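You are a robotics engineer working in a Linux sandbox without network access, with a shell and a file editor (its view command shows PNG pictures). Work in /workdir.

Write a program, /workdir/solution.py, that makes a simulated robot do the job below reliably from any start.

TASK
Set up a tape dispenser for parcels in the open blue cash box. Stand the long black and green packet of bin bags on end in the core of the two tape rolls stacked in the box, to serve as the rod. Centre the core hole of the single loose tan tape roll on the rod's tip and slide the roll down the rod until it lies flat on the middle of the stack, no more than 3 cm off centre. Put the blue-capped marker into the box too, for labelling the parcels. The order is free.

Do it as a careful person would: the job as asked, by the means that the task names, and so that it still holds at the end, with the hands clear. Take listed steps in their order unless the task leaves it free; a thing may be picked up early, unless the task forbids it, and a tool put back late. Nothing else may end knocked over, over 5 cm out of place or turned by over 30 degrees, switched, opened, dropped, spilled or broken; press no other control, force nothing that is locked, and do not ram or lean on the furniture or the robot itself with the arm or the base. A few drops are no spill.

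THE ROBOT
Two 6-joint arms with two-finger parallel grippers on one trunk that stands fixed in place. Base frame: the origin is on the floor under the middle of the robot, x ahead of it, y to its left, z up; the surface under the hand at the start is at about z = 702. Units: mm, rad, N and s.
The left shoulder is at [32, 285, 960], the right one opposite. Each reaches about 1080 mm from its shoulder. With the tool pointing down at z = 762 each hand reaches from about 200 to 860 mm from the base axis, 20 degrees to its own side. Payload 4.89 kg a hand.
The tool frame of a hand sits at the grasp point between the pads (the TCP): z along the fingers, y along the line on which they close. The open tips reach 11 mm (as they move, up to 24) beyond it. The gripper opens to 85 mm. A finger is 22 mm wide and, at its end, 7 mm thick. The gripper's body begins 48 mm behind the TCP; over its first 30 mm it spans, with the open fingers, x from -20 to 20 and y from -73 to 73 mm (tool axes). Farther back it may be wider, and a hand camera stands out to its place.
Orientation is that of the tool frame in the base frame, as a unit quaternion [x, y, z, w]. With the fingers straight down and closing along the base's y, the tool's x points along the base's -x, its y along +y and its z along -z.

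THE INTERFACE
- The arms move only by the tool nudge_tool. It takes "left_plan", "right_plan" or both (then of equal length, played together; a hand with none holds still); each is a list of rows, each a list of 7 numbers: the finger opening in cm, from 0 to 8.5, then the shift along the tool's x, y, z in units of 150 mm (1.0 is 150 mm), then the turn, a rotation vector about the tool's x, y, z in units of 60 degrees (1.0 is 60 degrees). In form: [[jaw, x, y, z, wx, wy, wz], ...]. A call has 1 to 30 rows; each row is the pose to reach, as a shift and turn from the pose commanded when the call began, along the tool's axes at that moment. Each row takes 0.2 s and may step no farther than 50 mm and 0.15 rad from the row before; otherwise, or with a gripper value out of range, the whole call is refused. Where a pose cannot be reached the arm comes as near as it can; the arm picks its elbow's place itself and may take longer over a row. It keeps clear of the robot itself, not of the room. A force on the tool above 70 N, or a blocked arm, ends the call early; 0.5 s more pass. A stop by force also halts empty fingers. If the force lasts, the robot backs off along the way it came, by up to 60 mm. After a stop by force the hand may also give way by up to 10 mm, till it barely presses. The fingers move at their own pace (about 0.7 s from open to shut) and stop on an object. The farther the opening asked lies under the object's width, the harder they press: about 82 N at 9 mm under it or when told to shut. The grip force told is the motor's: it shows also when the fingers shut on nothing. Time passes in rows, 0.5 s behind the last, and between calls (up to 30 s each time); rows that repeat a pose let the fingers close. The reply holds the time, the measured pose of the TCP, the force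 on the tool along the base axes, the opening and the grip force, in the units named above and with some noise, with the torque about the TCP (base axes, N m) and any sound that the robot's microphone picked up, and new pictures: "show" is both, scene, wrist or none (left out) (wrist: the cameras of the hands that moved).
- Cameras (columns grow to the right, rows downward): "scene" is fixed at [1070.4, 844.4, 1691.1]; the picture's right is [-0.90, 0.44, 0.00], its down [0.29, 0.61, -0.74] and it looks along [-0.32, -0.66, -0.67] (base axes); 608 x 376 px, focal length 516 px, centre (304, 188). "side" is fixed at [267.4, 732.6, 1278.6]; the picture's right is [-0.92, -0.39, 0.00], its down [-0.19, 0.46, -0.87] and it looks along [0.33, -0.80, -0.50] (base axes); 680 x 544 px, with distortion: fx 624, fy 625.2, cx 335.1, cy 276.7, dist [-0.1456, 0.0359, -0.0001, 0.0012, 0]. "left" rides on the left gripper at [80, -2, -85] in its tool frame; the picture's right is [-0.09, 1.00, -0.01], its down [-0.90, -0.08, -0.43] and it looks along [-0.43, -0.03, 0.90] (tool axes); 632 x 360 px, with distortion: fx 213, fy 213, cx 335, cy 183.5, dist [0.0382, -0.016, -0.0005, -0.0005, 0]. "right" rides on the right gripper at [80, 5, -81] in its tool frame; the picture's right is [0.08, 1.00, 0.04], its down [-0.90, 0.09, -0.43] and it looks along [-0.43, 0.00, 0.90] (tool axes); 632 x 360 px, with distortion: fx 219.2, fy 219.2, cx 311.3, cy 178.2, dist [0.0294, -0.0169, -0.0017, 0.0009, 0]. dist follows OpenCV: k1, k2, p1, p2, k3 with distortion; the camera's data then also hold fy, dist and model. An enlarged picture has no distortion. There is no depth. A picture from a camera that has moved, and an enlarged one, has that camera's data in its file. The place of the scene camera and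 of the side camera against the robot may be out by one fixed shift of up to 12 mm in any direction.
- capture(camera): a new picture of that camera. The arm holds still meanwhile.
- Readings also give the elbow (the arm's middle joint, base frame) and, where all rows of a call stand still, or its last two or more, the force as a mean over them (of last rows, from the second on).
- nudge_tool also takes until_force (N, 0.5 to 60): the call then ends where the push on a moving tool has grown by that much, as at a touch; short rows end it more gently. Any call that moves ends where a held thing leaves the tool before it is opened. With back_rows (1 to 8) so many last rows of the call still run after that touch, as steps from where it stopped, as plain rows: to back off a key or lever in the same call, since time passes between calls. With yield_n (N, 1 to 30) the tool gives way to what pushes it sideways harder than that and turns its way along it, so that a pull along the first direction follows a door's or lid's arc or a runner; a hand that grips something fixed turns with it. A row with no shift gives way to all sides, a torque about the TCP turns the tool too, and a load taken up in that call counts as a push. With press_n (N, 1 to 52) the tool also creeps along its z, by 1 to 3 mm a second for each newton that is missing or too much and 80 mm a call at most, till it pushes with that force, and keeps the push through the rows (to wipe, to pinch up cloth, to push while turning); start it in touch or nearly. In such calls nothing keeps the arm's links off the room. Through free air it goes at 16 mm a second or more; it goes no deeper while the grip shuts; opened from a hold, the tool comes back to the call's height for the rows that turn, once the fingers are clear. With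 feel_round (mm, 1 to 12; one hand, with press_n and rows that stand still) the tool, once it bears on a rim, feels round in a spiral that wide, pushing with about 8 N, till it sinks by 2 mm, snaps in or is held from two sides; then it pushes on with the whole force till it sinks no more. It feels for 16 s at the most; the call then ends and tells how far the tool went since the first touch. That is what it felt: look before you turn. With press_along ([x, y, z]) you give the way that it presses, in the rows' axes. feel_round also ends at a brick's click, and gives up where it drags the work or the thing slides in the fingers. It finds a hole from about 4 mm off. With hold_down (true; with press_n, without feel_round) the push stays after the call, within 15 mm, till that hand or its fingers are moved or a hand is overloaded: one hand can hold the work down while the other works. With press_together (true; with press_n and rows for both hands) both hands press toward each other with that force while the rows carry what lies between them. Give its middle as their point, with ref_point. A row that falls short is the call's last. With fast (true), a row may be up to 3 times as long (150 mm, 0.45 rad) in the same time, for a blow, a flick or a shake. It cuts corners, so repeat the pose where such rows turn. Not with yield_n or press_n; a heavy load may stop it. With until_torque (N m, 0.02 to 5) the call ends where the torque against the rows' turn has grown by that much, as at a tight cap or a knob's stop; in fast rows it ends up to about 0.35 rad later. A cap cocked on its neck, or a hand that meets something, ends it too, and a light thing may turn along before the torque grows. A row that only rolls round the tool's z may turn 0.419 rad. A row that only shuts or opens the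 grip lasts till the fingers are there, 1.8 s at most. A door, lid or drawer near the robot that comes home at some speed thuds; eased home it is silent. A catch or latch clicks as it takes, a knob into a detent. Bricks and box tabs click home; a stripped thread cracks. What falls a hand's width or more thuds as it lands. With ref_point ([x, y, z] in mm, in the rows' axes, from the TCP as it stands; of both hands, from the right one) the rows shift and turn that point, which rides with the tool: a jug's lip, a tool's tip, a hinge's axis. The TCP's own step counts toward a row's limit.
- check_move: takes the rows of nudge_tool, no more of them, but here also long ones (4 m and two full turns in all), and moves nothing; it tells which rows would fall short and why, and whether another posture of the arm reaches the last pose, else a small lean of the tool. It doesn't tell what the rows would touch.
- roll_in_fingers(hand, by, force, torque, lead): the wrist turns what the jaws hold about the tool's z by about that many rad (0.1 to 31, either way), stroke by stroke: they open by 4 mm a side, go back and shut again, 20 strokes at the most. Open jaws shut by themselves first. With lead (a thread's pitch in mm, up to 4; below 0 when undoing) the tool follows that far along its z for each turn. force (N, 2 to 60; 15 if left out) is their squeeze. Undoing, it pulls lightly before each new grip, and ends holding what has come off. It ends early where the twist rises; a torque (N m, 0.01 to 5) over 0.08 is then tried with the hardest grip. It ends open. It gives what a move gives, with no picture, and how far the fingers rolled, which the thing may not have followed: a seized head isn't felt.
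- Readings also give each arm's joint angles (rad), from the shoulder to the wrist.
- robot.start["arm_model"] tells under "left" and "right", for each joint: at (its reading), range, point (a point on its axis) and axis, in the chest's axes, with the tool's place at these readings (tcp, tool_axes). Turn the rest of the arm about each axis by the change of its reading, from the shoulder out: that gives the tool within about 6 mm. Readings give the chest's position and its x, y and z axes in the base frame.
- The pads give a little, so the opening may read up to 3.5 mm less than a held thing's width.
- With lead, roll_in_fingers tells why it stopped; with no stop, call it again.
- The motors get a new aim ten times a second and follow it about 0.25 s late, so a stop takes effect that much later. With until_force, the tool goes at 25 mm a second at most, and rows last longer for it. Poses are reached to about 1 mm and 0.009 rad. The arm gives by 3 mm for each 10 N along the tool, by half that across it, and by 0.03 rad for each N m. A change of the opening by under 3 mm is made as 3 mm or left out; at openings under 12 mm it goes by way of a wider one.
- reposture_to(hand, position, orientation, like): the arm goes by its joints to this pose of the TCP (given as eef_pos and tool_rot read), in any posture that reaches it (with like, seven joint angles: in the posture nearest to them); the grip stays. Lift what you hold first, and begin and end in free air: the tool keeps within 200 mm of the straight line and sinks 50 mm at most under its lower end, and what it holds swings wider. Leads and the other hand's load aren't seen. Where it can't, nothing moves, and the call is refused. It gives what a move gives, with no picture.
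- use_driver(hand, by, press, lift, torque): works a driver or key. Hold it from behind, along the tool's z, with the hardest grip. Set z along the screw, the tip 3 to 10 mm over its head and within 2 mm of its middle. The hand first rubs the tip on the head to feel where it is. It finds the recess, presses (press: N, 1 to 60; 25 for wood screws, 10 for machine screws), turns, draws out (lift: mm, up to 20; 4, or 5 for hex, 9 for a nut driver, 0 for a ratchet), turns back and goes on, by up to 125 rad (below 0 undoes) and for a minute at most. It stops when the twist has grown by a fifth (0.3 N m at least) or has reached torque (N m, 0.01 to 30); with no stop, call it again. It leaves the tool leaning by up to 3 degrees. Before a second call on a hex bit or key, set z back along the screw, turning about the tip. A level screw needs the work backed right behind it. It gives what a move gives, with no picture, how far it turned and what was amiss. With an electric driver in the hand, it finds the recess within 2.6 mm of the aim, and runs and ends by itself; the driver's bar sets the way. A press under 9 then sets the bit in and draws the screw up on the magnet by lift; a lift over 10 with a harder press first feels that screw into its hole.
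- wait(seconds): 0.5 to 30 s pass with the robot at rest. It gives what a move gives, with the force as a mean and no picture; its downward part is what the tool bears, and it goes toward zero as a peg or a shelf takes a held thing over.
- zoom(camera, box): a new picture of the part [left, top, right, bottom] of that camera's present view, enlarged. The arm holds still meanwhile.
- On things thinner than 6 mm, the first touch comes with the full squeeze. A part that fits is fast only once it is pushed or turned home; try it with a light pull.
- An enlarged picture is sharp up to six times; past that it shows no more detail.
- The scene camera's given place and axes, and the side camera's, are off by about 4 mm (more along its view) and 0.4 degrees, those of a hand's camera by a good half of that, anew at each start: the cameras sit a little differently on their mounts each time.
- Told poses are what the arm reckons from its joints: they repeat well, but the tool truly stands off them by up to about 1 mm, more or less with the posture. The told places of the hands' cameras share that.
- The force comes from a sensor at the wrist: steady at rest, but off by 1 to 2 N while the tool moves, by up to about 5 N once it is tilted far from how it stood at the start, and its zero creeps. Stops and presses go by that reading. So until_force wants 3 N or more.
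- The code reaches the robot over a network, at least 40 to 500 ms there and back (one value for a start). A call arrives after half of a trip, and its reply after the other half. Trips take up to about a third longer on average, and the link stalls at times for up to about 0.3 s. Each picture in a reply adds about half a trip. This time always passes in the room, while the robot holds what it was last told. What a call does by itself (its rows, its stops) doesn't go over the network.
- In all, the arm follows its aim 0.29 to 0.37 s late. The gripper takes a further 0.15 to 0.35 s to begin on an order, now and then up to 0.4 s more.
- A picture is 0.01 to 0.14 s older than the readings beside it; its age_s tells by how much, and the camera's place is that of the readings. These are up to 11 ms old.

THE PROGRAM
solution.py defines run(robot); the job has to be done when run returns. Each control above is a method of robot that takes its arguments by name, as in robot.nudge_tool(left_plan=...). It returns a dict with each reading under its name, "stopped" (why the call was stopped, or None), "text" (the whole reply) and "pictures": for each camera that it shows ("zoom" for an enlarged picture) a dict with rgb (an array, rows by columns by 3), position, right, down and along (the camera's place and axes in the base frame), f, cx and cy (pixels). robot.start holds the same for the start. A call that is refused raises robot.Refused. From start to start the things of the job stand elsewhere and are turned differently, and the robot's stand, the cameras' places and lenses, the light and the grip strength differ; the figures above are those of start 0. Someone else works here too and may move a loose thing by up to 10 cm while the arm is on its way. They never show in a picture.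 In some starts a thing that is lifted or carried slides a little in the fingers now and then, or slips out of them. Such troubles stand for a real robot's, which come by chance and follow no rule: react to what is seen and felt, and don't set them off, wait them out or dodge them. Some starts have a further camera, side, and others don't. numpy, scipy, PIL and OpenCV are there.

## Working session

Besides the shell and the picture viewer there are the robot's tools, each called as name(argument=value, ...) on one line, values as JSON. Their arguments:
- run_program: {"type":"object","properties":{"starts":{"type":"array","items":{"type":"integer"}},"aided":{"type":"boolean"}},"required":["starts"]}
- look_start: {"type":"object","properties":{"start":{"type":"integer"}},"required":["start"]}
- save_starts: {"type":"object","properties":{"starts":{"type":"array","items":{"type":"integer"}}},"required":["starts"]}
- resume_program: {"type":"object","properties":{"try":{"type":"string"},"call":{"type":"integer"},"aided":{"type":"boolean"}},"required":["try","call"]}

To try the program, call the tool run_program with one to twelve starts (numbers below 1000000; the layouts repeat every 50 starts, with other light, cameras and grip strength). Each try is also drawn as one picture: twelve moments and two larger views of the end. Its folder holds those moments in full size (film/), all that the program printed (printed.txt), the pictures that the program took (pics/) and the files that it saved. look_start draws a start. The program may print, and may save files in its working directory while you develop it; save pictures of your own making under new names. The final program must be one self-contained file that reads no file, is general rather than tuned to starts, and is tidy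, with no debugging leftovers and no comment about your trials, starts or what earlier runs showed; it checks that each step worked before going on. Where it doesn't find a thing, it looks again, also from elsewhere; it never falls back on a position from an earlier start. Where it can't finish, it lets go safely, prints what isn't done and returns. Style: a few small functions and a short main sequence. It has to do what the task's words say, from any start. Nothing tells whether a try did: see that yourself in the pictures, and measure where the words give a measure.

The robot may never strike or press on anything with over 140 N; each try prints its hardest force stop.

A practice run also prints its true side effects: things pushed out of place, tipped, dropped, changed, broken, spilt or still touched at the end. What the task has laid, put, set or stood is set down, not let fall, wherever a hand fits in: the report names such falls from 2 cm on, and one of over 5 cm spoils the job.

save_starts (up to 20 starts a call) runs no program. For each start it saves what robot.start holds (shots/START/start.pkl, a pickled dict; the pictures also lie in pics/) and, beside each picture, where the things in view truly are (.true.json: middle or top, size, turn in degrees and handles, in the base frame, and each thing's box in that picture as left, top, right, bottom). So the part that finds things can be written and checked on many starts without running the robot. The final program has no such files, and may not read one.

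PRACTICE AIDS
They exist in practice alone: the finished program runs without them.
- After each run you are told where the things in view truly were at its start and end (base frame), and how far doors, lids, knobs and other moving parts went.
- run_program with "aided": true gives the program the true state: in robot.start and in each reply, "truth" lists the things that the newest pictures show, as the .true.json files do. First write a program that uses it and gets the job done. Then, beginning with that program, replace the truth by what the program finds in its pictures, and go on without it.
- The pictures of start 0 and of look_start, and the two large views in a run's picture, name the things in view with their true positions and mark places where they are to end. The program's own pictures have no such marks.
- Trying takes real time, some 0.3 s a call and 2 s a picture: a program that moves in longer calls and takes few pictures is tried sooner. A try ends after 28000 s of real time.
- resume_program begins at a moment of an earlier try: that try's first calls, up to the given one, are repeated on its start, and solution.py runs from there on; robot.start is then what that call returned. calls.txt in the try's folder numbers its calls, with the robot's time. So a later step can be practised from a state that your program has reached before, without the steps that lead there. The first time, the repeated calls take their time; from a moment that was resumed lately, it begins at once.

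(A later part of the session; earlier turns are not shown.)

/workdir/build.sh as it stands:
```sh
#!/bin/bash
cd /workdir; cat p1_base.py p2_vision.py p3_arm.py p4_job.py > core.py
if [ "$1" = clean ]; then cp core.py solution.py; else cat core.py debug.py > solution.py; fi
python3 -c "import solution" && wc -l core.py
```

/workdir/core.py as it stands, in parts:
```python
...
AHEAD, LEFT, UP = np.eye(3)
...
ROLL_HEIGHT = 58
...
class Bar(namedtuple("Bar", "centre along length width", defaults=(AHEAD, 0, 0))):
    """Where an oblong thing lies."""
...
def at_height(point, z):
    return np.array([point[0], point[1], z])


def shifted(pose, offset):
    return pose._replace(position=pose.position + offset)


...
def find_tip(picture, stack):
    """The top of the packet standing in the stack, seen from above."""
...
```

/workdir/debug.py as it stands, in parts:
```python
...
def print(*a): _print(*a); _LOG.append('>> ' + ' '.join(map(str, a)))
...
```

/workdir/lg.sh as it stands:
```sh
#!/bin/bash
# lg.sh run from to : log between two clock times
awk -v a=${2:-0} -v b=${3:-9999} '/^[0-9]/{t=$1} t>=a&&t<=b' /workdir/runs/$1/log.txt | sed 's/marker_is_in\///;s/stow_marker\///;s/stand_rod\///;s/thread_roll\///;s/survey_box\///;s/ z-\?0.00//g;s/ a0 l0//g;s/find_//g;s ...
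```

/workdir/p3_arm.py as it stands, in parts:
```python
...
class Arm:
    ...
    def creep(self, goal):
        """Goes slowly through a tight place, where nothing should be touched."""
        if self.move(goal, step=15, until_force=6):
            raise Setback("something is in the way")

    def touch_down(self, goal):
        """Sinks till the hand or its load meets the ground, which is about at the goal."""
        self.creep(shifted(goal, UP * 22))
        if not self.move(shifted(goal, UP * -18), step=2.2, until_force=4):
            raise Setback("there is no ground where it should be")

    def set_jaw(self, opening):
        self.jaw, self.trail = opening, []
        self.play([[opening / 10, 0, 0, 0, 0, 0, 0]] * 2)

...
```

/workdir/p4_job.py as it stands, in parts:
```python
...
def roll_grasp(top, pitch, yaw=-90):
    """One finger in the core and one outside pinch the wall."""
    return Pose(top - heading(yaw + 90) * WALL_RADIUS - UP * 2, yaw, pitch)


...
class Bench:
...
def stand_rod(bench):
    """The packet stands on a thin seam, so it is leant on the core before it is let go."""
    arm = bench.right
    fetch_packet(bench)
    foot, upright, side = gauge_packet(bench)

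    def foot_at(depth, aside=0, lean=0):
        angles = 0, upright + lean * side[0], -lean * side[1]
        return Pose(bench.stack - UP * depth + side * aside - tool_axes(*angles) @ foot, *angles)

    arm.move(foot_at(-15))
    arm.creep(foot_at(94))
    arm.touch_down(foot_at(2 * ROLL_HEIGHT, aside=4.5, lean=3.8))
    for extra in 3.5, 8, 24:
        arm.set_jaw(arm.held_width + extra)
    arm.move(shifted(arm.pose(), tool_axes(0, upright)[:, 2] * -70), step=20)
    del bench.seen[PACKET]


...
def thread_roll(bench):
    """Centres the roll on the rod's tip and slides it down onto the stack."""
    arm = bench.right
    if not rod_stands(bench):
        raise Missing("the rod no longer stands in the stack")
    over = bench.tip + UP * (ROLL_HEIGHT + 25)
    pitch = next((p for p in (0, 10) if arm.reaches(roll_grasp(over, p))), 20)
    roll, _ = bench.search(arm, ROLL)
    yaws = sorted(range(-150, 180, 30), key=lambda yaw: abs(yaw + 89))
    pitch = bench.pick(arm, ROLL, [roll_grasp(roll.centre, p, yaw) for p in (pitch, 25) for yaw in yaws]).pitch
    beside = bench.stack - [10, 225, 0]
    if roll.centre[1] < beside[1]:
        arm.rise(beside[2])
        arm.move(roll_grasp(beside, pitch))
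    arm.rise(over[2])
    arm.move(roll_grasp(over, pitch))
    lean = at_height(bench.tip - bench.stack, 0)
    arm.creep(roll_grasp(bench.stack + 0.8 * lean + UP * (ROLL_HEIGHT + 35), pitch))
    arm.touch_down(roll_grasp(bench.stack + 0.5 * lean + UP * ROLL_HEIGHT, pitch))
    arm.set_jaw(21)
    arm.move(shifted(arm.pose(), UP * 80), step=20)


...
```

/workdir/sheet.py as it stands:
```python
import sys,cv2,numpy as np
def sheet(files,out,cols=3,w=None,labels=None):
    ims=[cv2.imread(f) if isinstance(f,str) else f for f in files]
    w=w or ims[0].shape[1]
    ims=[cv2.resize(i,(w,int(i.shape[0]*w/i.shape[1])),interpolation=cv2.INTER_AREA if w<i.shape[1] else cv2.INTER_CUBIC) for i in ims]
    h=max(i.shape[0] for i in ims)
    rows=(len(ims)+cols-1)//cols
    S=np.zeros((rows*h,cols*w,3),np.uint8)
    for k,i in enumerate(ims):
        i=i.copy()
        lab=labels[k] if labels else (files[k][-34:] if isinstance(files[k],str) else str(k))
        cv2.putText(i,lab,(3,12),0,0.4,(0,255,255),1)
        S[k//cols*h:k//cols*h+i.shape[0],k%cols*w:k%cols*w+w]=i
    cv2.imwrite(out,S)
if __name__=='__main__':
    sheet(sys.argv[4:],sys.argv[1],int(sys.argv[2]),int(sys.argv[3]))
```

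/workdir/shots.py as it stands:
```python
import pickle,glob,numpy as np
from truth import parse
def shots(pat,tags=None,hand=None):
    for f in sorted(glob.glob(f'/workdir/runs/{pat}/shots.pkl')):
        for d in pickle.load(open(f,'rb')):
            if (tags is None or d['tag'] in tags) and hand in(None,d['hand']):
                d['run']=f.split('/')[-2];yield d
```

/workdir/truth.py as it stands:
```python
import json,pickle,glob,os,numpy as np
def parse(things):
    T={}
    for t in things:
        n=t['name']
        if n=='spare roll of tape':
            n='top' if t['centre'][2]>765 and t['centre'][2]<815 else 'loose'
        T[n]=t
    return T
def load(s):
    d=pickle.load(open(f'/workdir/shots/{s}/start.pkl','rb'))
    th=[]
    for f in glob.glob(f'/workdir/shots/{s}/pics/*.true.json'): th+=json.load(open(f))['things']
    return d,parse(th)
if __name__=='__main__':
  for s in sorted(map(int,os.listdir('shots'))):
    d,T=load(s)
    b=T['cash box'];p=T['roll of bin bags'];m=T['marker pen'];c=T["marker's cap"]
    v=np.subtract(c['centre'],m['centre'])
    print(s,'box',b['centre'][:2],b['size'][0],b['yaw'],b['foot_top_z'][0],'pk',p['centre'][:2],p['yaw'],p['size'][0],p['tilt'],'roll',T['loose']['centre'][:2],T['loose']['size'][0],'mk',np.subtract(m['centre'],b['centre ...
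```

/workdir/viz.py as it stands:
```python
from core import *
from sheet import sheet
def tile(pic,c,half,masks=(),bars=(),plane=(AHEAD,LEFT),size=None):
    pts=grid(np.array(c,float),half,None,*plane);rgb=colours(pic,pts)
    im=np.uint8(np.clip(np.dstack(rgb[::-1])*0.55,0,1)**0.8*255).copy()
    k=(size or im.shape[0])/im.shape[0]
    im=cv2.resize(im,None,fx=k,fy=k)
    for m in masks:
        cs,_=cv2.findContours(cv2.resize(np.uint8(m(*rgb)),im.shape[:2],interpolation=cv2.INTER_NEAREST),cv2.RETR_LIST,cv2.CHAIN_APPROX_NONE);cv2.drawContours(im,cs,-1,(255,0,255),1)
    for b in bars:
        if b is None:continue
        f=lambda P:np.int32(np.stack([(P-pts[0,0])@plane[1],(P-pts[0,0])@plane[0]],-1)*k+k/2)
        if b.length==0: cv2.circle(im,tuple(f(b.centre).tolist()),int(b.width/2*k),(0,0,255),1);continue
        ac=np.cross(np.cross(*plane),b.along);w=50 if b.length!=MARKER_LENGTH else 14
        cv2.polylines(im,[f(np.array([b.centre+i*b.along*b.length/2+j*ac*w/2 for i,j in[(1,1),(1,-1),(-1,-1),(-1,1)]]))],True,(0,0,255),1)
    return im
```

run_program(starts=[19,20,18,9,17,2], aided=true)

```text
start 19: the program ran to its end; ended at 396 s after 250 calls; force stops 0; side effects: none; picture: runs/015_start19/film.png
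truly, at the start (base frame, mm): roll of bin bags middle [741.0, -51.0, 717.0], turned 160.0 degrees; cash box middle [675.0, 209.0, 718.0], turned -83.0 degrees; spare roll of tape middle [702.0, -217.0, 721.0], turned -28.0 degrees; spare roll of tape middle [684.0, 210.0, 781.0], turned 97.0 degrees; marker pen middle [652.0, 381.0, 698.0], turned -40.0 degrees; cash box's lid middle [798.0, 224.0, 819.0], turned to 105.0 degrees (shut 0.0, open 105.0); roll of packing tape middle [683.0, 210.0, 723.0], turned 97.0 degrees; cash box's key middle [599.0, 193.0, 723.0], turned to -0.0 degrees (shut 0.0, open 90.0); marker's cap middle [609.0, 415.0, 699.0], turned -40.0 degrees; stapler arm middle [595.0, 508.0, 732.0], turned to -0.0 degrees (shut 0.0, open 9.0); stapler middle [595.0, 507.0, 707.0], turned 130.0 degrees
truly, at the end (base frame, mm): roll of bin bags middle [696.0, 208.0, 786.0], turned -2.0 degrees; cash box middle [675.0, 209.0, 718.0], turned -83.0 degrees; spare roll of tape middle [690.0, 209.0, 839.0], turned -26.0 degrees; spare roll of tape middle [687.0, 209.0, 781.0], turned 97.0 degrees; marker pen middle [669.0, 273.0, 701.0], turned -82.0 degrees; cash box's lid middle [798.0, 224.0, 819.0], turned to 105.0 degrees (shut 0.0, open 105.0); roll of packing tape middle [684.0, 210.0, 723.0], turned 97.0 degrees; cash box's key middle [599.0, 193.0, 723.0], turned to -0.0 degrees (shut 0.0, open 90.0); marker's cap middle [615.0, 266.0, 701.0], turned -82.0 degrees; stapler arm middle [595.0, 508.0, 732.0], turned to -0.0 degrees (shut 0.0, open 9.0)
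truly, parts that move: cash box's lid turns from 0 (shut) to 105 (open) degrees: 105 at the start, 105 to 105 on the way, 105 at the end; cash box's key turns from 0 (shut) to 90 (open) degrees: -0 at the start, -0 to -0 on the way, -0 at the end; stapler arm turns from 0 (shut) to 9 (open) degrees: -0 at the start, -0 to -0 on the way, -0 at the end
Setback: the marker has been moved
Setback: the marker had to be laid in the open first
Setback: the load slipped out of the fingers
Setback: the load slipped out of the fingers
Setback: the packet has been moved

start 20: the program ran to its end; ended at 412 s after 234 calls; force stops 0; side effects: none; picture: runs/015_start20/film.png
truly, at the start (base frame, mm): roll of bin bags middle [559.0, -80.0, 732.0], turned 1.0 degrees; cash box middle [637.0, 93.0, 734.0], turned -97.0 degrees; spare roll of tape middle [700.0, -560.0, 735.0], turned 174.0 degrees; spare roll of tape middle [646.0, 92.0, 796.0], turned 83.0 degrees; marker pen middle [661.0, 273.0, 712.0], turned -53.0 degrees; cash box's lid middle [766.0, 78.0, 839.0], turned to 105.0 degrees (shut 0.0, open 105.0); cash box's key middle [556.0, 96.0, 738.0], turned to -0.0 degrees (shut 0.0, open 90.0); roll of packing tape middle [646.0, 92.0, 738.0], turned 83.0 degrees; marker's cap middle [626.0, 317.0, 713.0], turned -53.0 degrees; striped scarf middle [1002.0, -316.0, 851.0], its own corners [[843.0, -301.0, 825.0], [939.0, -169.0, 815.0], [939.0, -167.0, 831.0], [839.0, -300.0, 846.0]], 26% lying open; folded pyjama trousers middle [984.0, -333.0, 810.0]; folded vest middle [1012.0, -336.0, 836.0]; clear plastic bag middle [1009.0, -341.0, 797.0]; stapler arm middle [618.0, 450.0, 749.0], turned to -0.0 degrees (shut 0.0, open 9.0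); folded joggers middle [993.0, -331.0, 781.0]
truly, at the end (base frame, mm): roll of bin bags middle [658.0, 88.0, 804.0], turned 179.0 degrees; cash box middle [638.0, 93.0, 734.0], turned -96.0 degrees; spare roll of tape middle [655.0, 89.0, 854.0], turned 178.0 degrees; spare roll of tape middle [651.0, 91.0, 796.0], turned 84.0 degrees; marker pen middle [651.0, 152.0, 715.0], turned -96.0 degrees; cash box's lid middle [766.0, 79.0, 839.0], turned to 105.0 degrees (shut 0.0, open 105.0); roll of packing tape middle [647.0, 92.0, 738.0], turned 84.0 degrees; cash box's key middle [557.0, 95.0, 738.0], turned to -0.0 degrees (shut 0.0, open 90.0); marker's cap middle [595.0, 159.0, 715.0], turned -96.0 degrees; striped scarf middle [1002.0, -316.0, 851.0], its own corners [[843.0, -301.0, 825.0], [939.0, -169.0, 815.0], [939.0, -167.0, 831.0], [839.0, -300.0, 846.0]], 26% lying open; folded pyjama trousers middle [984.0, -333.0, 810.0]; clear plastic bag middle [1009.0, -341.0, 796.0]; folded vest middle [1012.0, -336.0, 836.0]; folded joggers middle [993.0, -331.0, 781.0]; stapler arm middle [618.0, 450.0, 749.0], turned to -0.0 degrees (shut 0.0, open 9.0)
truly, parts that move: cash box's lid turns from 0 (shut) to 105 (open) degrees: 105 at the start, 105 to 105 on the way, 105 at the end; cash box's key turns from 0 (shut) to 90 (open) degrees: -0 at the start, -0 to -0 on the way, -0 at the end; stapler arm turns from 0 (shut) to 9 (open) degrees: -0 at the start, -0 to -0 on the way, -0 at the end
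Setback: the packet had to be laid in the open first
Setback: the packet has been moved
Setback: the load slipped out of the fingers
Setback: the load slipped out of the fingers
Setback: the load slipped out of the fingers

start 18: the program ran to its end; ended at 767 s after 414 calls; force stops 0; side effects: none; picture: runs/015_start18/film.png
truly, at the start (base frame, mm): roll of bin bags middle [675.0, -169.0, 720.0], turned -8.0 degrees; cash box middle [726.0, 33.0, 722.0], turned -96.0 degrees; spare roll of tape middle [715.0, -510.0, 724.0], turned -24.0 degrees; spare roll of tape middle [734.0, 32.0, 785.0], turned 84.0 degrees; marker pen middle [745.0, 209.0, 701.0], turned 16.0 degrees; cash box's key middle [649.0, 35.0, 726.0], turned to -0.0 degrees (shut 0.0, open 90.0); stapler arm middle [700.0, 337.0, 734.0], turned to -0.0 degrees (shut 0.0, open 9.0); cash box's lid middle [848.0, 19.0, 821.0], turned to 105.0 degrees (shut 0.0, open 105.0); roll of packing tape middle [734.0, 32.0, 727.0], turned 84.0 degrees; marker's cap middle [730.0, 261.0, 702.0], turned 16.0 degrees; stapler middle [701.0, 338.0, 710.0], turned -153.0 degrees
truly, at the end (base frame, mm): roll of bin bags middle [736.0, 36.0, 787.0], turned -45.0 degrees; cash box middle [726.0, 33.0, 722.0], turned -96.0 degrees; spare roll of tape middle [735.0, 30.0, 843.0], turned -19.0 degrees; spare roll of tape middle [741.0, 29.0, 785.0], turned 86.0 degrees; marker pen middle [735.0, 93.0, 704.0], turned 88.0 degrees; cash box's lid middle [848.0, 20.0, 821.0], turned to 105.0 degrees (shut 0.0, open 105.0); roll of packing tape middle [736.0, 31.0, 727.0], turned 85.0 degrees; cash box's key middle [649.0, 35.0, 726.0], turned to -0.0 degrees (shut 0.0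, open 90.0); marker's cap middle [681.0, 94.0, 704.0], turned 88.0 degrees; stapler arm middle [700.0, 337.0, 734.0], turned to -0.0 degrees (shut 0.0, open 9.0); stapler middle [701.0, 338.0, 710.0], turned -153.0 degrees; striped scarf middle [1088.0, -382.0, 840.0], its own corners [[928.0, -368.0, 814.0], [1023.0, -236.0, 805.0], [1023.0, -234.0, 821.0], [924.0, -367.0, 836.0]], 26% lying open; folded pyjama trousers middle [1069.0, -399.0, 800.0]; clear plastic bag middle [1094.0, -407.0, 786.0]; folded vest middle [1097.0, -402.0, 826.0]; folded joggers middle [1078.0, -397.0, 770.0]
truly, parts that move: cash box's key turns from 0 (shut) to 90 (open) degrees: -0 at the start, -0 to -0 on the way, -0 at the end; stapler arm turns from 0 (shut) to 9 (open) degrees: -0 at the start, -0 to -0 on the way, -0 at the end; cash box's lid turns from 0 (shut) to 105 (open) degrees: 105 at the start, 105 to 105 on the way, 105 at the end
Setback: the load slipped out of the fingers
Setback: the packet sits badly in the fingers
Setback: the load slipped out of the fingers
Setback: the load slipped out of the fingers
Setback: the load slipped out of the fingers
Setback: something is in the way
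Setback: something is in the way
Setback: the load slipped out of the fingers
Setback: the load slipped out of the fingers

start 9: the program ran to its end; ended at 270 s after 180 calls; force stops 0; side effects: none; picture: runs/015_start9/film.png
truly, at the start (base frame, mm): roll of bin bags middle [765.0, -65.0, 724.0], turned -173.0 degrees; cash box middle [666.0, 200.0, 725.0], turned -86.0 degrees; spare roll of tape middle [766.0, -228.0, 728.0], turned -157.0 degrees; spare roll of tape middle [674.0, 201.0, 789.0], turned 94.0 degrees; marker pen middle [653.0, 375.0, 705.0], turned 26.0 degrees; cash box's lid middle [787.0, 209.0, 824.0], turned to 105.0 degrees (shut 0.0, open 105.0); marker's cap middle [630.0, 423.0, 705.0], turned 26.0 degrees; stapler arm middle [647.0, 543.0, 743.0], turned to -0.0 degrees (shut 0.0, open 9.0); cash box's key middle [591.0, 188.0, 729.0], turned to -0.0 degrees (shut 0.0, open 90.0); roll of packing tape middle [674.0, 201.0, 731.0], turned 94.0 degrees; stapler middle [649.0, 543.0, 716.0], turned 169.0 degrees
truly, at the end (base frame, mm): roll of bin bags middle [687.0, 201.0, 791.0], turned -164.0 degrees; cash box middle [666.0, 200.0, 725.0], turned -86.0 degrees; spare roll of tape middle [685.0, 199.0, 847.0], turned -155.0 degrees; spare roll of tape middle [679.0, 200.0, 789.0], turned 94.0 degrees; marker pen middle [662.0, 264.0, 708.0], turned 93.0 degrees; cash box's lid middle [787.0, 209.0, 824.0], turned to 105.0 degrees (shut 0.0, open 105.0); roll of packing tape middle [674.0, 201.0, 731.0], turned 94.0 degrees; cash box's key middle [591.0, 188.0, 729.0], turned to -0.0 degrees (shut 0.0, open 90.0); marker's cap middle [609.0, 260.0, 708.0], turned 93.0 degrees; stapler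 arm middle [647.0, 543.0, 743.0], turned to -0.0 degrees (shut 0.0, open 9.0)
truly, parts that move: cash box's lid turns from 0 (shut) to 105 (open) degrees: 105 at the start, 105 to 105 on the way, 105 at the end; stapler arm turns from 0 (shut) to 9 (open) degrees: -0 at the start, -0 to -0 on the way, -0 at the end; cash box's key turns from 0 (shut) to 90 (open) degrees: -0 at the start, -0 to -0 on the way, -0 at the end
Setback: the packet had to be laid in the open first
Setback: the packet has been moved

start 17: the program ran to its end; ended at 337 s after 170 calls; force stops 0; side effects: none; picture: runs/015_start17/film.png
truly, at the start (base frame, mm): roll of bin bags middle [485.0, -301.0, 734.0], turned -100.0 degrees; cash box middle [680.0, 63.0, 735.0], turned -97.0 degrees; spare roll of tape middle [736.0, -360.0, 737.0], turned 169.0 degrees; spare roll of tape middle [689.0, 62.0, 798.0], turned 83.0 degrees; marker pen middle [697.0, 235.0, 715.0], turned -54.0 degrees; marker's cap middle [663.0, 279.0, 715.0], turned -54.0 degrees; cash box's key middle [602.0, 65.0, 740.0], turned to -0.0 degrees (shut 0.0, open 90.0); stapler arm middle [684.0, 411.0, 747.0], turned to -0.0 degrees (shut 0.0, open 9.0); roll of packing tape middle [689.0, 62.0, 740.0], turned 83.0 degrees; cash box's lid middle [806.0, 48.0, 838.0], turned to 105.0 degrees (shut 0.0, open 105.0); stapler middle [685.0, 411.0, 723.0], turned -177.0 degrees
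truly, at the end (base frame, mm): roll of bin bags middle [702.0, 61.0, 803.0], turned 177.0 degrees; cash box middle [681.0, 63.0, 735.0], turned -97.0 degrees; spare roll of tape middle [697.0, 59.0, 856.0], turned 168.0 degrees; spare roll of tape middle [693.0, 60.0, 798.0], turned 84.0 degrees; marker pen middle [693.0, 124.0, 717.0], turned -97.0 degrees; cash box's lid middle [806.0, 48.0, 838.0], turned to 105.0 degrees (shut 0.0, open 105.0); roll of packing tape middle [690.0, 62.0, 740.0], turned 83.0 degrees; cash box's key middle [602.0, 65.0, 740.0], turned to -0.0 degrees (shut 0.0, open 90.0); marker's cap middle [638.0, 131.0, 718.0], turned -97.0 degrees; striped scarf middle [1041.0, -354.0, 853.0], its own corners [[881.0, -339.0, 827.0], [977.0, -207.0, 818.0], [977.0, -206.0, 834.0], [877.0, -338.0, 849.0]], 26% lying open; folded pyjama trousers middle [1022.0, -371.0, 813.0]; clear plastic bag middle [1047.0, -379.0, 799.0]; stapler arm middle [684.0, 411.0, 747.0], turned to -0.0 degrees (shut 0.0, open 9.0); folded joggers middle [1031.0, -369.0, 783.0]
truly, parts that move: cash box's key turns from 0 (shut) to 90 (open) degrees: -0 at the start, -0 to -0 on the way, -0 at the end; stapler arm turns from 0 (shut) to 9 (open) degrees: -0 at the start, -0 to -0 on the way, -0 at the end; cash box's lid turns from 0 (shut) to 105 (open) degrees: 105 at the start, 105 to 105 on the way, 105 at the end
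Setback: the load slipped out of the fingers
Setback: the load slipped out of the fingers

start 2: the program ran to its end; ended at 236 s after 121 calls; force stops 0; side effects: none; picture: runs/015_start2/film.png
truly, at the start (base frame, mm): roll of bin bags middle [625.0, -239.0, 716.0], turned -178.0 degrees; cash box middle [659.0, 110.0, 717.0], turned -92.0 degrees; spare roll of tape middle [584.0, -577.0, 720.0], turned -35.0 degrees; spare roll of tape middle [668.0, 110.0, 781.0], turned 88.0 degrees; marker pen middle [664.0, 288.0, 697.0], turned 21.0 degrees; cash box's key middle [582.0, 106.0, 721.0], turned to -0.0 degrees (shut 0.0, open 90.0); cash box's lid middle [782.0, 106.0, 817.0], turned to 105.0 degrees (shut 0.0, open 105.0); roll of packing tape middle [667.0, 110.0, 723.0], turned 88.0 degrees; marker's cap middle [644.0, 338.0, 697.0], turned 21.0 degrees; stapler arm middle [668.0, 435.0, 731.0], turned to -0.0 degrees (shut 0.0, open 9.0); stapler middle [669.0, 436.0, 707.0], turned -153.0 degrees
truly, at the end (base frame, mm): roll of bin bags middle [678.0, 109.0, 784.0], turned 176.0 degrees; cash box middle [659.0, 110.0, 717.0], turned -92.0 degrees; spare roll of tape middle [675.0, 109.0, 839.0], turned -35.0 degrees; spare roll of tape middle [670.0, 110.0, 781.0], turned 88.0 degrees; marker pen middle [663.0, 174.0, 700.0], turned 87.0 degrees; cash box's lid middle [782.0, 106.0, 817.0], turned to 105.0 degrees (shut 0.0, open 105.0); roll of packing tape middle [667.0, 110.0, 723.0], turned 88.0 degrees; cash box's key middle [582.0, 106.0, 721.0], turned to -0.0 degrees (shut 0.0, open 90.0); marker's cap middle [609.0, 177.0, 700.0], turned 87.0 degrees; stapler arm middle [668.0, 435.0, 731.0],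 turned to -0.0 degrees (shut 0.0, open 9.0); stapler middle [669.0, 436.0, 707.0], turned -153.0 degrees; striped scarf middle [1053.0, -274.0, 836.0], its own corners [[893.0, -273.0, 810.0], [977.0, -134.0, 800.0], [977.0, -132.0, 816.0], [889.0, -273.0, 832.0]], 26% lying open
truly, parts that move: cash box's key turns from 0 (shut) to 90 (open) degrees: -0 at the start, -0 to -0 on the way, -0 at the end; cash box's lid turns from 0 (shut) to 105 (open) degrees: 105 at the start, 105 to 105 on the way, 105 at the end; stapler arm turns from 0 (shut) to 9 (open) degrees: -0 at the start, -0 to -0 on the way, -0 at the end
```

```bash
cd /workdir; grep -n -B7 -A2 -e 'in the way' -e 'sits badly' <(W=210 ./lg.sh 015_start18) | cut -c1-220
```

```text
76-170.4 r fetch_packet/pick/take/grip/set_jaw [619,-323,728] y151 p28 o50.4 g20 F[0,0,-1] 
77-174.6 r fetch_packet/stand_by [702,-292,816] y150 p28 o48.1 g20 F[-1,0,-3] 
78-181.4 r fetch_packet/stand_by [702,-292,816] y7 p28 o47.1 g19 F[-1,0,1] 
79-182.8 r fetch_packet/stand_by [702,-292,816] y0 p28 o47.1 g19 F[-1,0,1] 
80-186.6 r fetch_packet [732,-202,954] y-0 p-35 o47.1 g18 F[-1,-1,-4] 
81-189.5 r fetch_packet [734,28,996] y-0 p-62 o46.7 g17 F[-2,-2,-4] 
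82-  shot 24 [('roll of b',[774,27,932],-1,111)] | ring [733.6,35.1,814.9] w77.5 | packet [776.8,28.3,929.7] a180 z0.87 l192 w44.2
83:>> Setback: the packet sits badly in the fingers
84-191.0 r free_hands/put_back [734,28,996] y-0 p-62 o46.7 g18 F[-2,-1,-4] 
85-193.9 r free_hands/put_back [733,-201,953] y-0 p-35 o46.7 g18 F[-1,0,-4] 
--
181-435.6 r pick/take/creep [675,-509,751] y-90 p-0 o40.5 g0 F[0,0,0] 
182-  shot 50  | ring [719.7,-514.7,753.9] w84.9
183-437.9 r pick/take/grip/set_jaw [675,-510,752] y-90 p0 o14.7 g22 F[0,0,0] 
184-443.1 r thread_roll [692,-197,812] y-90 p0 o14.7 g21 F[0,0,-2] 
185-448.7 r thread_roll [694,38,963] y-90 p0 o14.7 g21 F[0,0,-2] 
186-452.1 r creep [695,35,906] y-90 p0 o14.7 g22 F[0,0,-2] 
187-453.8 r touch_down/creep [696,32,895] y-90 p-0 o14.7 g22 F[-1,0,-2] TOUCH
188:>> Setback: something is in the way
189-454.8 r free_hands/put_back [696,32,895] y-90 p-0 o14.7 g22 F[0,0,-2] 
190-455.9 r free_hands/put_back [695,34,906] y-90 p-0 o14.7 g21 F[0,0,-2] 
--
213-523.0 r pick/take/creep [676,-510,752] y-90 p-0 o40.5 g0 F[0,0,1] 
214-  shot 56  | ring [721.3,-514.5,753.9] w84.6
215-525.3 r pick/take/grip/set_jaw [676,-510,751] y-90 p-0 o14.5 g22 F[0,-1,1] 
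216-530.5 r thread_roll [690,-197,813] y-90 p-0 o14.5 g21 F[0,0,-2] 
217-536.0 r thread_roll [695,37,962] y-90 p0 o14.5 g21 F[0,0,-2] 
218-539.3 r creep [696,35,906] y-90 p0 o14.5 g21 F[0,0,-2] 
219-541.1 r touch_down/creep [698,33,895] y-90 p0 o14.5 g21 F[-1,1,-1] TOUCH
220:>> Setback: something is in the way
221-542.2 r free_hands/put_back [698,33,895] y-90 p0 o14.5 g21 F[0,0,-2] 
222-543.3 r free_hands/put_back [695,35,906] y-90 p0 o14.5 g22 F[0,0,-2] 
```

```bash
cd /workdir && W=230 ./lg.sh 015_start18 330 425 | grep -v look_down | cut -c1-230; echo ...; W=230 ./lg.sh 015_start18 470 800 | grep -e tip -e '>>' -e 'creep' -e touch_down | cut -c1-230
```

```text
330.5 r fetch_packet/pick/take [760,-190,878] y14 p28 o85.1 g0 F[0,0,2] 
  shot 40  | packet [710.8,-201.7,721.9] a-166 l192 w32.0
332.6 r fetch_packet/pick/take [758,-190,803] y14 p28 o85.1 g0 F[0,1,2] 
  shot 41  | packet [710.6,-202.0,721.9] a-167 l197 w31.8
334.7 r fetch_packet/pick/take/set_jaw [758,-190,803] y14 p28 o72.5 g0 F[0,1,2] 
338.8 r fetch_packet/pick/take/creep [760,-190,728] y14 p28 o72.5 g0 F[0,1,2] 
  shot 42  | packet [708.7,-202.8,721.9] a-167 l213 w38.6
341.1 r fetch_packet/pick/take/grip/set_jaw [760,-190,728] y14 p28 o50.4 g20 F[0,1,2] 
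345.1 r fetch_packet/stand_by [702,-292,816] y14 p28 o50.4 g21 F[0,1,0] 
346.8 r fetch_packet/stand_by [702,-292,816] y0 p28 o50.4 g21 F[0,0,-1] 
350.7 r fetch_packet [731,-201,954] y-0 p-35 o50.4 g21 F[0,-1,-4] 
353.5 r fetch_packet [736,29,994] y-0 p-62 o50.4 g21 F[-2,-1,-4] 
  shot 43 [('roll of b',[747,28,942],-32,92)] | ring [733.3,35.5,814.9] w77.4 | packet [741.1,28.8,943.9] a180 z1.00 l174 w5.0
355.0 r stand_rod [730,27,974] y-0 p-61 o50.4 g21 F[-1,-1,-4] 
360.6 r creep [730,28,865] y-0 p-60 o50.4 g20 F[-1,-1,-3] 
362.0 r touch_down/creep [743,28,865] y0 p-57 o50.4 g21 F[-1,-1,-4] 
366.6 r touch_down [744,28,842] y0 p-57 o50.4 g20 F[-2,-1,-2] TOUCH
368.0 r set_jaw [744,28,842] y0 p-56 o54.1 g0 F[-2,-1,-1] 
369.5 r set_jaw [744,28,842] y0 p-56 o58.9 g1 F[-2,-1,-1] 
371.3 r set_jaw [744,28,842] y0 p-56 o75.2 g0 F[-1,-1,-1] 
373.4 r stand_rod [683,28,876] y0 p-56 o75.2 g0 F[-1,-1,-2] 
379.0 r rod_stands/stand_by [701,-292,979] y-0 p-0 o74.8 g0 F[0,0,0] 
  shot 44 [('roll of b',[734,36,787],-44,97),('spare rol',[739,29,785],85,0),('roll of p',[736,31,727],85,0)] | ring [737.3,25.1,814.9] w79.7 | box [725.2,29.1,749.9] a-3 l156 w236.7 | box [725.2,29.1,749.9] a-3 l156 w236.7 | tip 
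391.8 l rod_stands/watch [737,261,1029] y-90 p-40 o84.9 g0 F[-1,-1,-1] 
392.9 r roll_is_on/stand_by [698,-295,982] y-0 p0 o75.2 g0 F[0,0,0] 
  shot 45  | ring None
405.0 r rod_stands/stand_by [697,-295,980] y-0 p0 o74.8 g0 F[0,0,0] 
  shot 46  | ring [743.4,28.0,814.9] w80.0 | box [727.5,31.0,749.9] a-7 l155 w234.5 | box [727.5,31.0,749.9] a-7 l155 w234.5 | tip [736.2,36.5,881.9]
414.6 l rod_stands/watch [741,219,1022] y-49 p-26 o84.9 g0 F[-1,-1,-2] 
417.5 l rod_stands/watch [744,263,1030] y-90 p-40 o84.9 g0 F[-1,0,-2] 
  shot 47  | ring [717.1,-509.5,753.9] w80.0
...
  shot 52  | ring [743.4,27.8,814.9] w80.1 | box [727.7,31.1,749.9] a-6 l155 w234.6 | box [727.7,31.1,749.9] a-6 l155 w234.6 | tip [736.8,37.0,881.9]
523.0 r pick/take/creep [676,-510,752] y-90 p-0 o40.5 g0 F[0,0,1] 
539.3 r creep [696,35,906] y-90 p0 o14.5 g21 F[0,0,-2] 
541.1 r touch_down/creep [698,33,895] y-90 p0 o14.5 g21 F[-1,1,-1] TOUCH
>> Setback: something is in the way
  shot 58  | ring [743.5,28.0,814.9] w80.1 | box [727.8,31.3,749.9] a-6 l155 w234.9 | box [727.8,31.3,749.9] a-6 l155 w234.9 | tip [737.7,36.8,881.9]
611.3 r pick/take/creep [678,-508,751] y-90 p0 o39.6 g0 F[0,0,1] 
>> Setback: the load slipped out of the fingers
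  shot 64  | ring [743.3,27.9,814.9] w80.1 | box [727.5,31.1,749.9] a-6 l155 w234.8 | box [727.5,31.1,749.9] a-6 l155 w234.8 | tip [736.3,36.6,881.9]
670.6 r pick/take/creep [671,-429,752] y-90 p-0 o40.5 g0 F[0,0,1] 
>> Setback: the load slipped out of the fingers
  shot 71  | ring [743.5,27.9,814.9] w80.1 | box [727.8,31.0,749.9] a-6 l155 w234.8 | box [727.8,31.0,749.9] a-6 l155 w234.8 | tip [736.9,36.0,881.9]
730.6 r pick/take/creep [688,-179,752] y-90 p0 o40.5 g0 F[0,0,1] 
742.2 r creep [696,35,905] y-90 p-0 o14.5 g21 F[0,0,-2] 
743.6 r touch_down/creep [697,32,895] y-90 p0 o14.5 g22 F[-1,0,3] 
745.7 r touch_down [697,32,895] y-90 p0 o14.5 g21 F[0,0,-1] TOUCH
```

View /workdir/runs/015_start18/film.png

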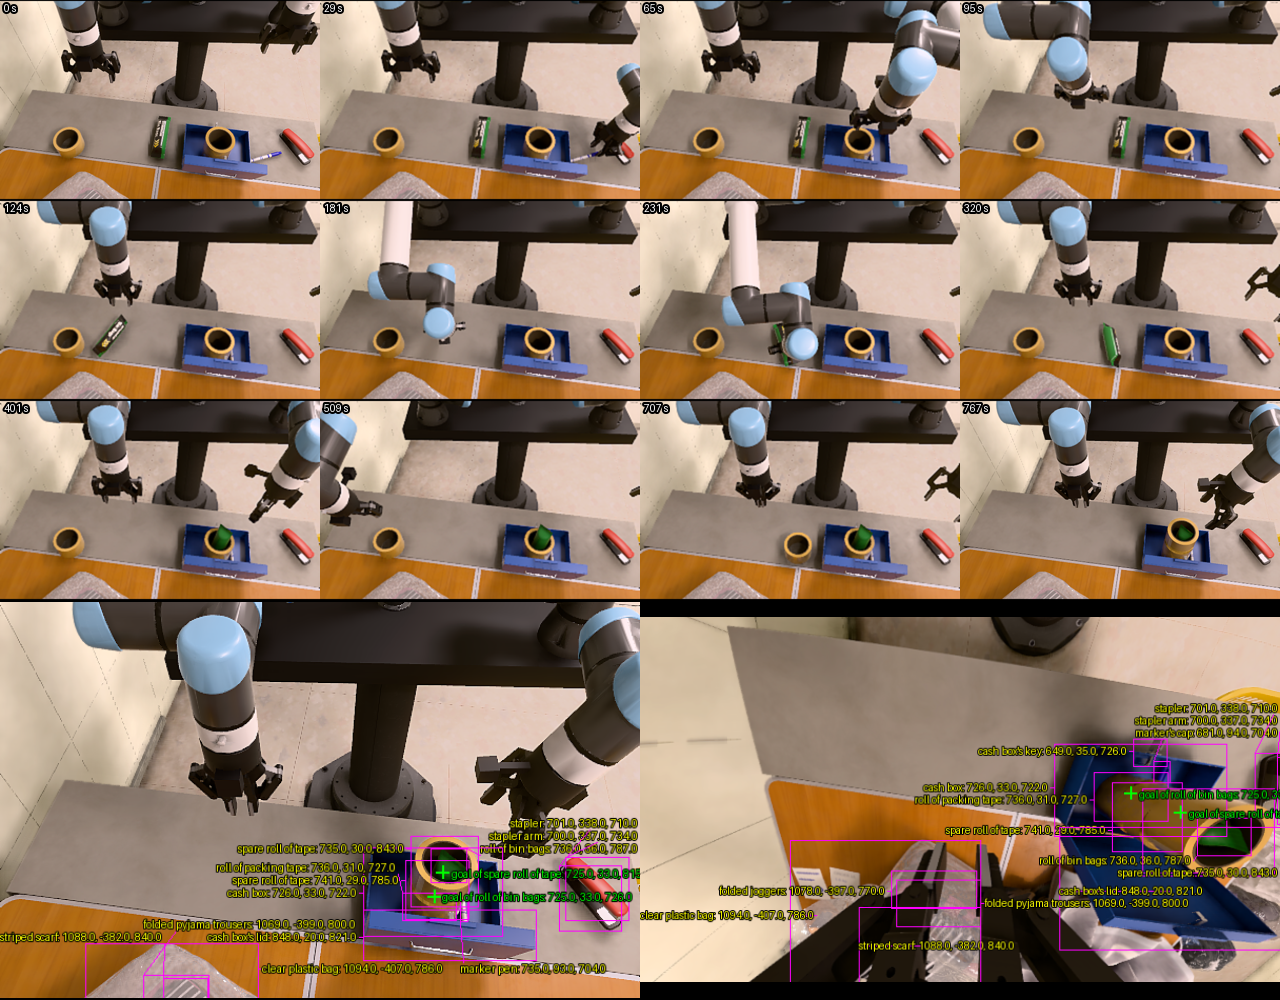

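```bash
cd /workdir; cat > ev5.py <<'EOF'
from viz import *
from shots import shots
import core,sys
ims=[];lab=[];last={}
for d in shots(sys.argv[1]):
    for name,a in d.get('calls',[]):
        if name=='find_tip' and d['truth'] and find_tip(d['pic'],*a) is not None: last[d['run']]=(d,a)
for r,(d,a) in last.items():
    p=[t for t in d['truth'] if t['name']=='roll of bin bags'][0]
    top=[t for t in d['truth'] if t['name'].startswith('spare') and 765<t['centre'][2]<815]
    if not top: continue
    top=np.array(top[0]['centre'],float);st=a[0]
    tip=find_tip(d['pic'],*a)
    im=tile(d['pic'],st+UP*60,55,[is_green],[Bar(tip,width=4)],size=150)
    ims.append(im);lab.append(r[:3]+'/'+r[9:])
    print(r,'est',np.round(tip-st)[:2],'mid',(p['centre']-top)[:2],'yaw',p['yaw'],'tilt',p.get('tilt'),'stackerr',np.round(st-top)[:2],'cam',np.round(d['pic']['position']-st))
sheet(ims,'my/a.png',8,labels=lab)
EOF
python3 ev5.py '01[345]*'
```

```text
013_start10 est [-9. -0.] mid [-8.  0.] yaw -2.0 tilt 99 stackerr [-4.  1.] cam [  2.  -4. 289.]
013_start11 est [12. -1.] mid [9. 0.] yaw 178.0 tilt 86 stackerr [ 1. -3.] cam [ -8.  -2. 287.]
013_start14 est [11.  1.] mid [9. 2.] yaw -3.0 tilt 86 stackerr [0. 3.] cam [ -3.   2. 289.]
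013_start3 est [ 9. -8.] mid [ 9. -6.] yaw 114.0 tilt 94 stackerr [-1. -1.] cam [ -6.   2. 283.]
013_start4 est [11.  1.] mid [9. 1.] yaw -175.0 tilt 86 stackerr [ 1. -2.] cam [ -2.   5. 288.]
014_start10 est [11. -1.] mid [8. 0.] yaw 177.0 tilt 87 stackerr [-3.  1.] cam [ -5.  -3. 289.]
014_start12 est [12.  0.] mid [ 8. -2.] yaw -1.0 tilt 86 stackerr [ 4. -3.] cam [ -1.   5. 287.]
014_start13 est [11. -1.] mid [11.  0.] yaw 21.0 tilt 92 stackerr [ 1. -3.] cam [ -1.  -1. 283.]
014_start15 est [10. -2.] mid [ 8. -1.] yaw 178.0 tilt 87 stackerr [1. 1.] cam [ -8.   1. 286.]
014_start16 est [12.  1.] mid [ 8. -3.] yaw 1.0 tilt 86 stackerr [-3. -4.] cam [ -3.   3. 281.]
014_start17 est [13.  1.] mid [9. 0.] yaw -2.0 tilt 86 stackerr [-2. -2.] cam [  1.  -5. 283.]
014_start18 est [0. 5.] mid [ 8. -2.] yaw 1.0 tilt 85 stackerr [-2. -4.] cam [-87.  -5. 285.]
014_start9 est [-11.  -1.] mid [-9. -2.] yaw -161.0 tilt 95 stackerr [ 0. -0.] cam [ -2.   6. 289.]
015_start17 est [12. -1.] mid [9. 1.] yaw 177.0 tilt 86 stackerr [-2. -1.] cam [  4.  -7. 283.]
015_start18 est [-7.  8.] mid [-5.  7.] yaw -44.0 tilt 97 stackerr [ 5. -1.] cam [  6.  -2. 286.]
015_start19 est [12. -0.] mid [ 9. -1.] yaw -2.0 tilt 86 stackerr [-3. -2.] cam [  2.  -6. 287.]
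015_start2 est [11. -1.] mid [ 8. -1.] yaw 176.0 tilt 85 stackerr [ 0. -1.] cam [  1.   1. 282.]
015_start20 est [ 8. -2.] mid [ 7. -3.] yaw 179.0 tilt 87 stackerr [-0. -2.] cam [  1.  -5. 286.]
015_start9 est [11.  2.] mid [8. 1.] yaw -164.0 tilt 85 stackerr [ 1. -1.] cam [ -3.   4. 289.]
```

View /workdir/my/a.png

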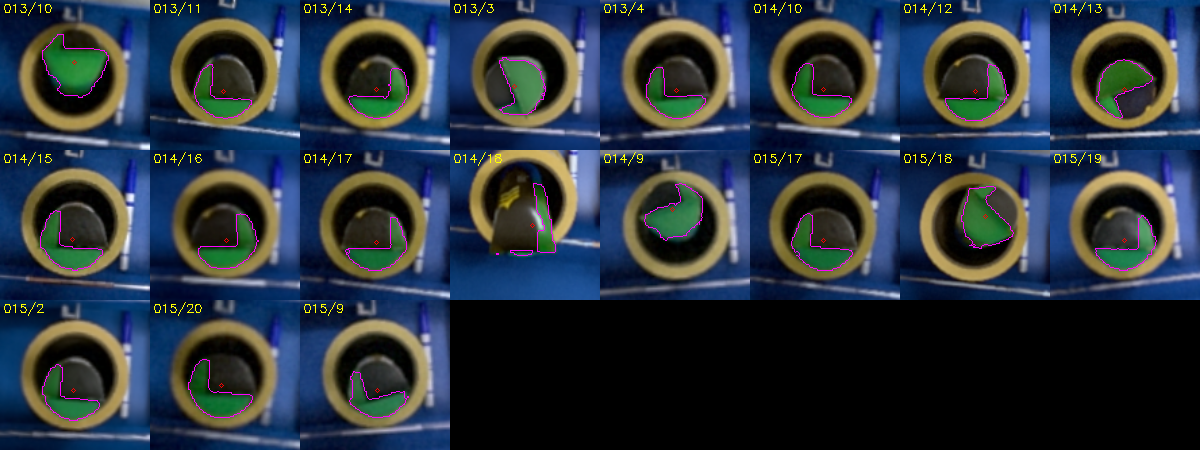

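```bash
cd /workdir && python3 - <<'EOF'
p='/workdir/p4_job.py';s=open(p).read()
old=s[s.index('    lean = at_height(bench.tip - bench.stack, 0)'):s.index('    arm.set_jaw(21)')]
new='''    seat = bench.stack + UP * ROLL_HEIGHT
    lean = at_height(bench.tip - seat, 0)
    for height, finger_room in (52, 0), (44, 8), (16, 8):
        arm.creep(roll_grasp(seat + lean - AHEAD * finger_room + UP * height, pitch))
    arm.touch_down(roll_grasp(seat + 0.7 * lean - AHEAD * 3, pitch))
'''
s=s.replace(old,new)
open(p,'w').write(s)
p='/workdir/p3_arm.py';s=open(p).read()
s=s.replace("self.creep(shifted(goal, UP * 22))","self.creep(shifted(goal, UP * 16))")
open(p,'w').write(s)
p='/workdir/p4_job.py';s=open(p).read()
s=s.replace("arm.creep(foot_at(94))","arm.creep(foot_at(97))")
open(p,'w').write(s)
EOF
./build.sh; grep -n -e ' 379\.' -e ' 373\.' runs/015_start18/calls.txt; W=150 ./lg.sh 014_start9 | grep -n -e tip -e '>>' -e stand_by | head; 
```

```text
695 core.py
208:208 373.4 s nudge_tool
210:210 379.0 s nudge_tool
211:211 379.2 s check_move
212:212 379.5 s check_move
213:213 379.8 s check_move
4:  shot 1  | ring [675.1,199.7,821.0] w77.4 | box [664.7,197.6,756.0] a4 l150 w227.7 | box [664.7,197.6,756.0] a4 l150 w227.7 | tip None
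32:54.5 r rod_stands/stand_by [635,-120,984] y0 p-0 o85.2 g0 F[0,1,0] 
34:  shot 10  | ring [674.9,199.9,818.1] w78.3 | box [664.6,197.8,753.1] a4 l152 w229.6 | box [664.6,197.8,753.1] a4 l152 w229.6 | tip None
52:92.7 r fetch_packet/stand_by [636,-120,819] y178 p28 o48.8 g28 F[-1,1,0] 
53:99.5 r fetch_packet/stand_by [635,-120,819] y26 p28 o48.8 g28 F[1,0,-2] 
54:101.4 r fetch_packet/stand_by [635,-120,819] y-0 p28 o48.8 g28 F[0,1,-2] 
55:105.9 r fetch_packet/stand_by [634,-120,985] y0 p-10 o48.8 g28 F[0,1,-1] 
60:>> Setback: something is in the way
67:146.0 r rod_stands/stand_by [646,-112,984] y26 p4 o63.9 g0 F[0,1,0] 
68:147.9 r rod_stands/stand_by [635,-120,984] y-0 p0 o63.9 g0 F[-1,1,0] 
```

resume_program(try="runs/015_start18", call=210, aided=true)

```text
start 18: the program ran to its end; ended at 510 s after 71 calls; force stops 0; side effects: none; picture: runs/016_start18/film.png
truly, at the start (base frame, mm): roll of bin bags middle [675.0, -169.0, 720.0], turned -8.0 degrees; cash box middle [726.0, 33.0, 722.0], turned -96.0 degrees; spare roll of tape middle [715.0, -510.0, 724.0], turned -24.0 degrees; spare roll of tape middle [734.0, 32.0, 785.0], turned 84.0 degrees; marker pen middle [745.0, 209.0, 701.0], turned 16.0 degrees; cash box's key middle [649.0, 35.0, 726.0], turned to -0.0 degrees (shut 0.0, open 90.0); stapler arm middle [700.0, 337.0, 734.0], turned to -0.0 degrees (shut 0.0, open 9.0); cash box's lid middle [848.0, 19.0, 821.0], turned to 105.0 degrees (shut 0.0, open 105.0); roll of packing tape middle [734.0, 32.0, 727.0], turned 84.0 degrees; marker's cap middle [730.0, 261.0, 702.0], turned 16.0 degrees; stapler middle [701.0, 338.0, 710.0], turned -153.0 degrees
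truly, at the end (base frame, mm): roll of bin bags middle [734.0, 36.0, 787.0], turned -44.0 degrees; cash box middle [726.0, 33.0, 722.0], turned -96.0 degrees; spare roll of tape middle [735.0, 34.0, 843.0], turned -23.0 degrees; spare roll of tape middle [739.0, 29.0, 785.0], turned 85.0 degrees; marker pen middle [735.0, 93.0, 704.0], turned 88.0 degrees; cash box's lid middle [848.0, 20.0, 821.0], turned to 105.0 degrees (shut 0.0, open 105.0); roll of packing tape middle [736.0, 31.0, 727.0], turned 85.0 degrees; cash box's key middle [649.0, 35.0, 726.0], turned to -0.0 degrees (shut 0.0, open 90.0); marker's cap middle [681.0, 94.0, 704.0], turned 88.0 degrees; stapler arm middle [700.0, 337.0, 734.0], turned to -0.0 degrees (shut 0.0, open 9.0); stapler middle [701.0, 338.0, 710.0], turned -153.0 degrees; striped scarf middle [1088.0, -382.0, 840.0], its own corners [[928.0, -368.0, 814.0], [1023.0, -236.0, 805.0], [1023.0, -234.0, 821.0], [924.0, -367.0, 836.0]], 26% lying open; folded pyjama trousers middle [1069.0, -399.0, 800.0]; clear plastic bag middle [1094.0, -407.0, 786.0]; folded vest middle [1097.0, -402.0, 826.0]; folded joggers middle [1078.0, -397.0, 770.0]
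truly, parts that move: cash box's key turns from 0 (shut) to 90 (open) degrees: -0 at the start, -0 to -0 on the way, -0 at the end; stapler arm turns from 0 (shut) to 9 (open) degrees: -0 at the start, -0 to -0 on the way, -0 at the end; cash box's lid turns from 0 (shut) to 105 (open) degrees: 105 at the start, 105 to 105 on the way, 105 at the end
```

```bash
cd /workdir && W=150 ./lg.sh 016_start18 | tail -16
```

```text
464.7 r pick/take/creep [674,-510,758] y-90 p0 o40.5 g0 F[0,0,0] 
  shot 10  | ring [717.0,-508.1,760.0] w78.3
467.0 r pick/take/grip/set_jaw [674,-510,758] y-90 p0 o14.7 g22 F[-1,0,1] 
472.2 r thread_roll [692,-197,819] y-90 p0 o14.7 g22 F[0,0,-2] 
477.8 r thread_roll [694,37,969] y-90 p-0 o14.7 g21 F[0,0,-2] 
480.3 r creep [694,37,928] y-90 p-0 o14.7 g22 F[0,0,-2] 
481.6 r creep [686,38,921] y-90 p0 o14.7 g22 F[0,0,-3] 
483.7 r creep [686,37,893] y-90 p-0 o14.7 g22 F[0,0,-2] 
484.9 r touch_down/creep [693,36,893] y-90 p0 o14.7 g21 F[0,0,-2] 
488.7 r touch_down [693,34,877] y-90 p0 o14.7 g22 F[-1,0,-1] TOUCH
490.3 r set_jaw [693,34,877] y-90 p0 o21.2 g0 F[0,0,1] 
492.6 r thread_roll [694,35,957] y-90 p0 o21.2 g0 F[0,0,0] 
498.9 r roll_is_on/stand_by [703,-292,989] y-0 p-0 o21.2 g0 F[0,0,0] 
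506.8 l roll_is_on/look_down [744,118,1009] y49 p6 o84.9 g0 F[0,1,1] 
509.8 l roll_is_on/look_down [743,75,1001] y90 p20 o84.9 g0 F[0,1,-1] 
  shot 11 [('spare rol',[735,34,843],-23,0)] | ring [739.5,33.2,879.0] w78.0
```

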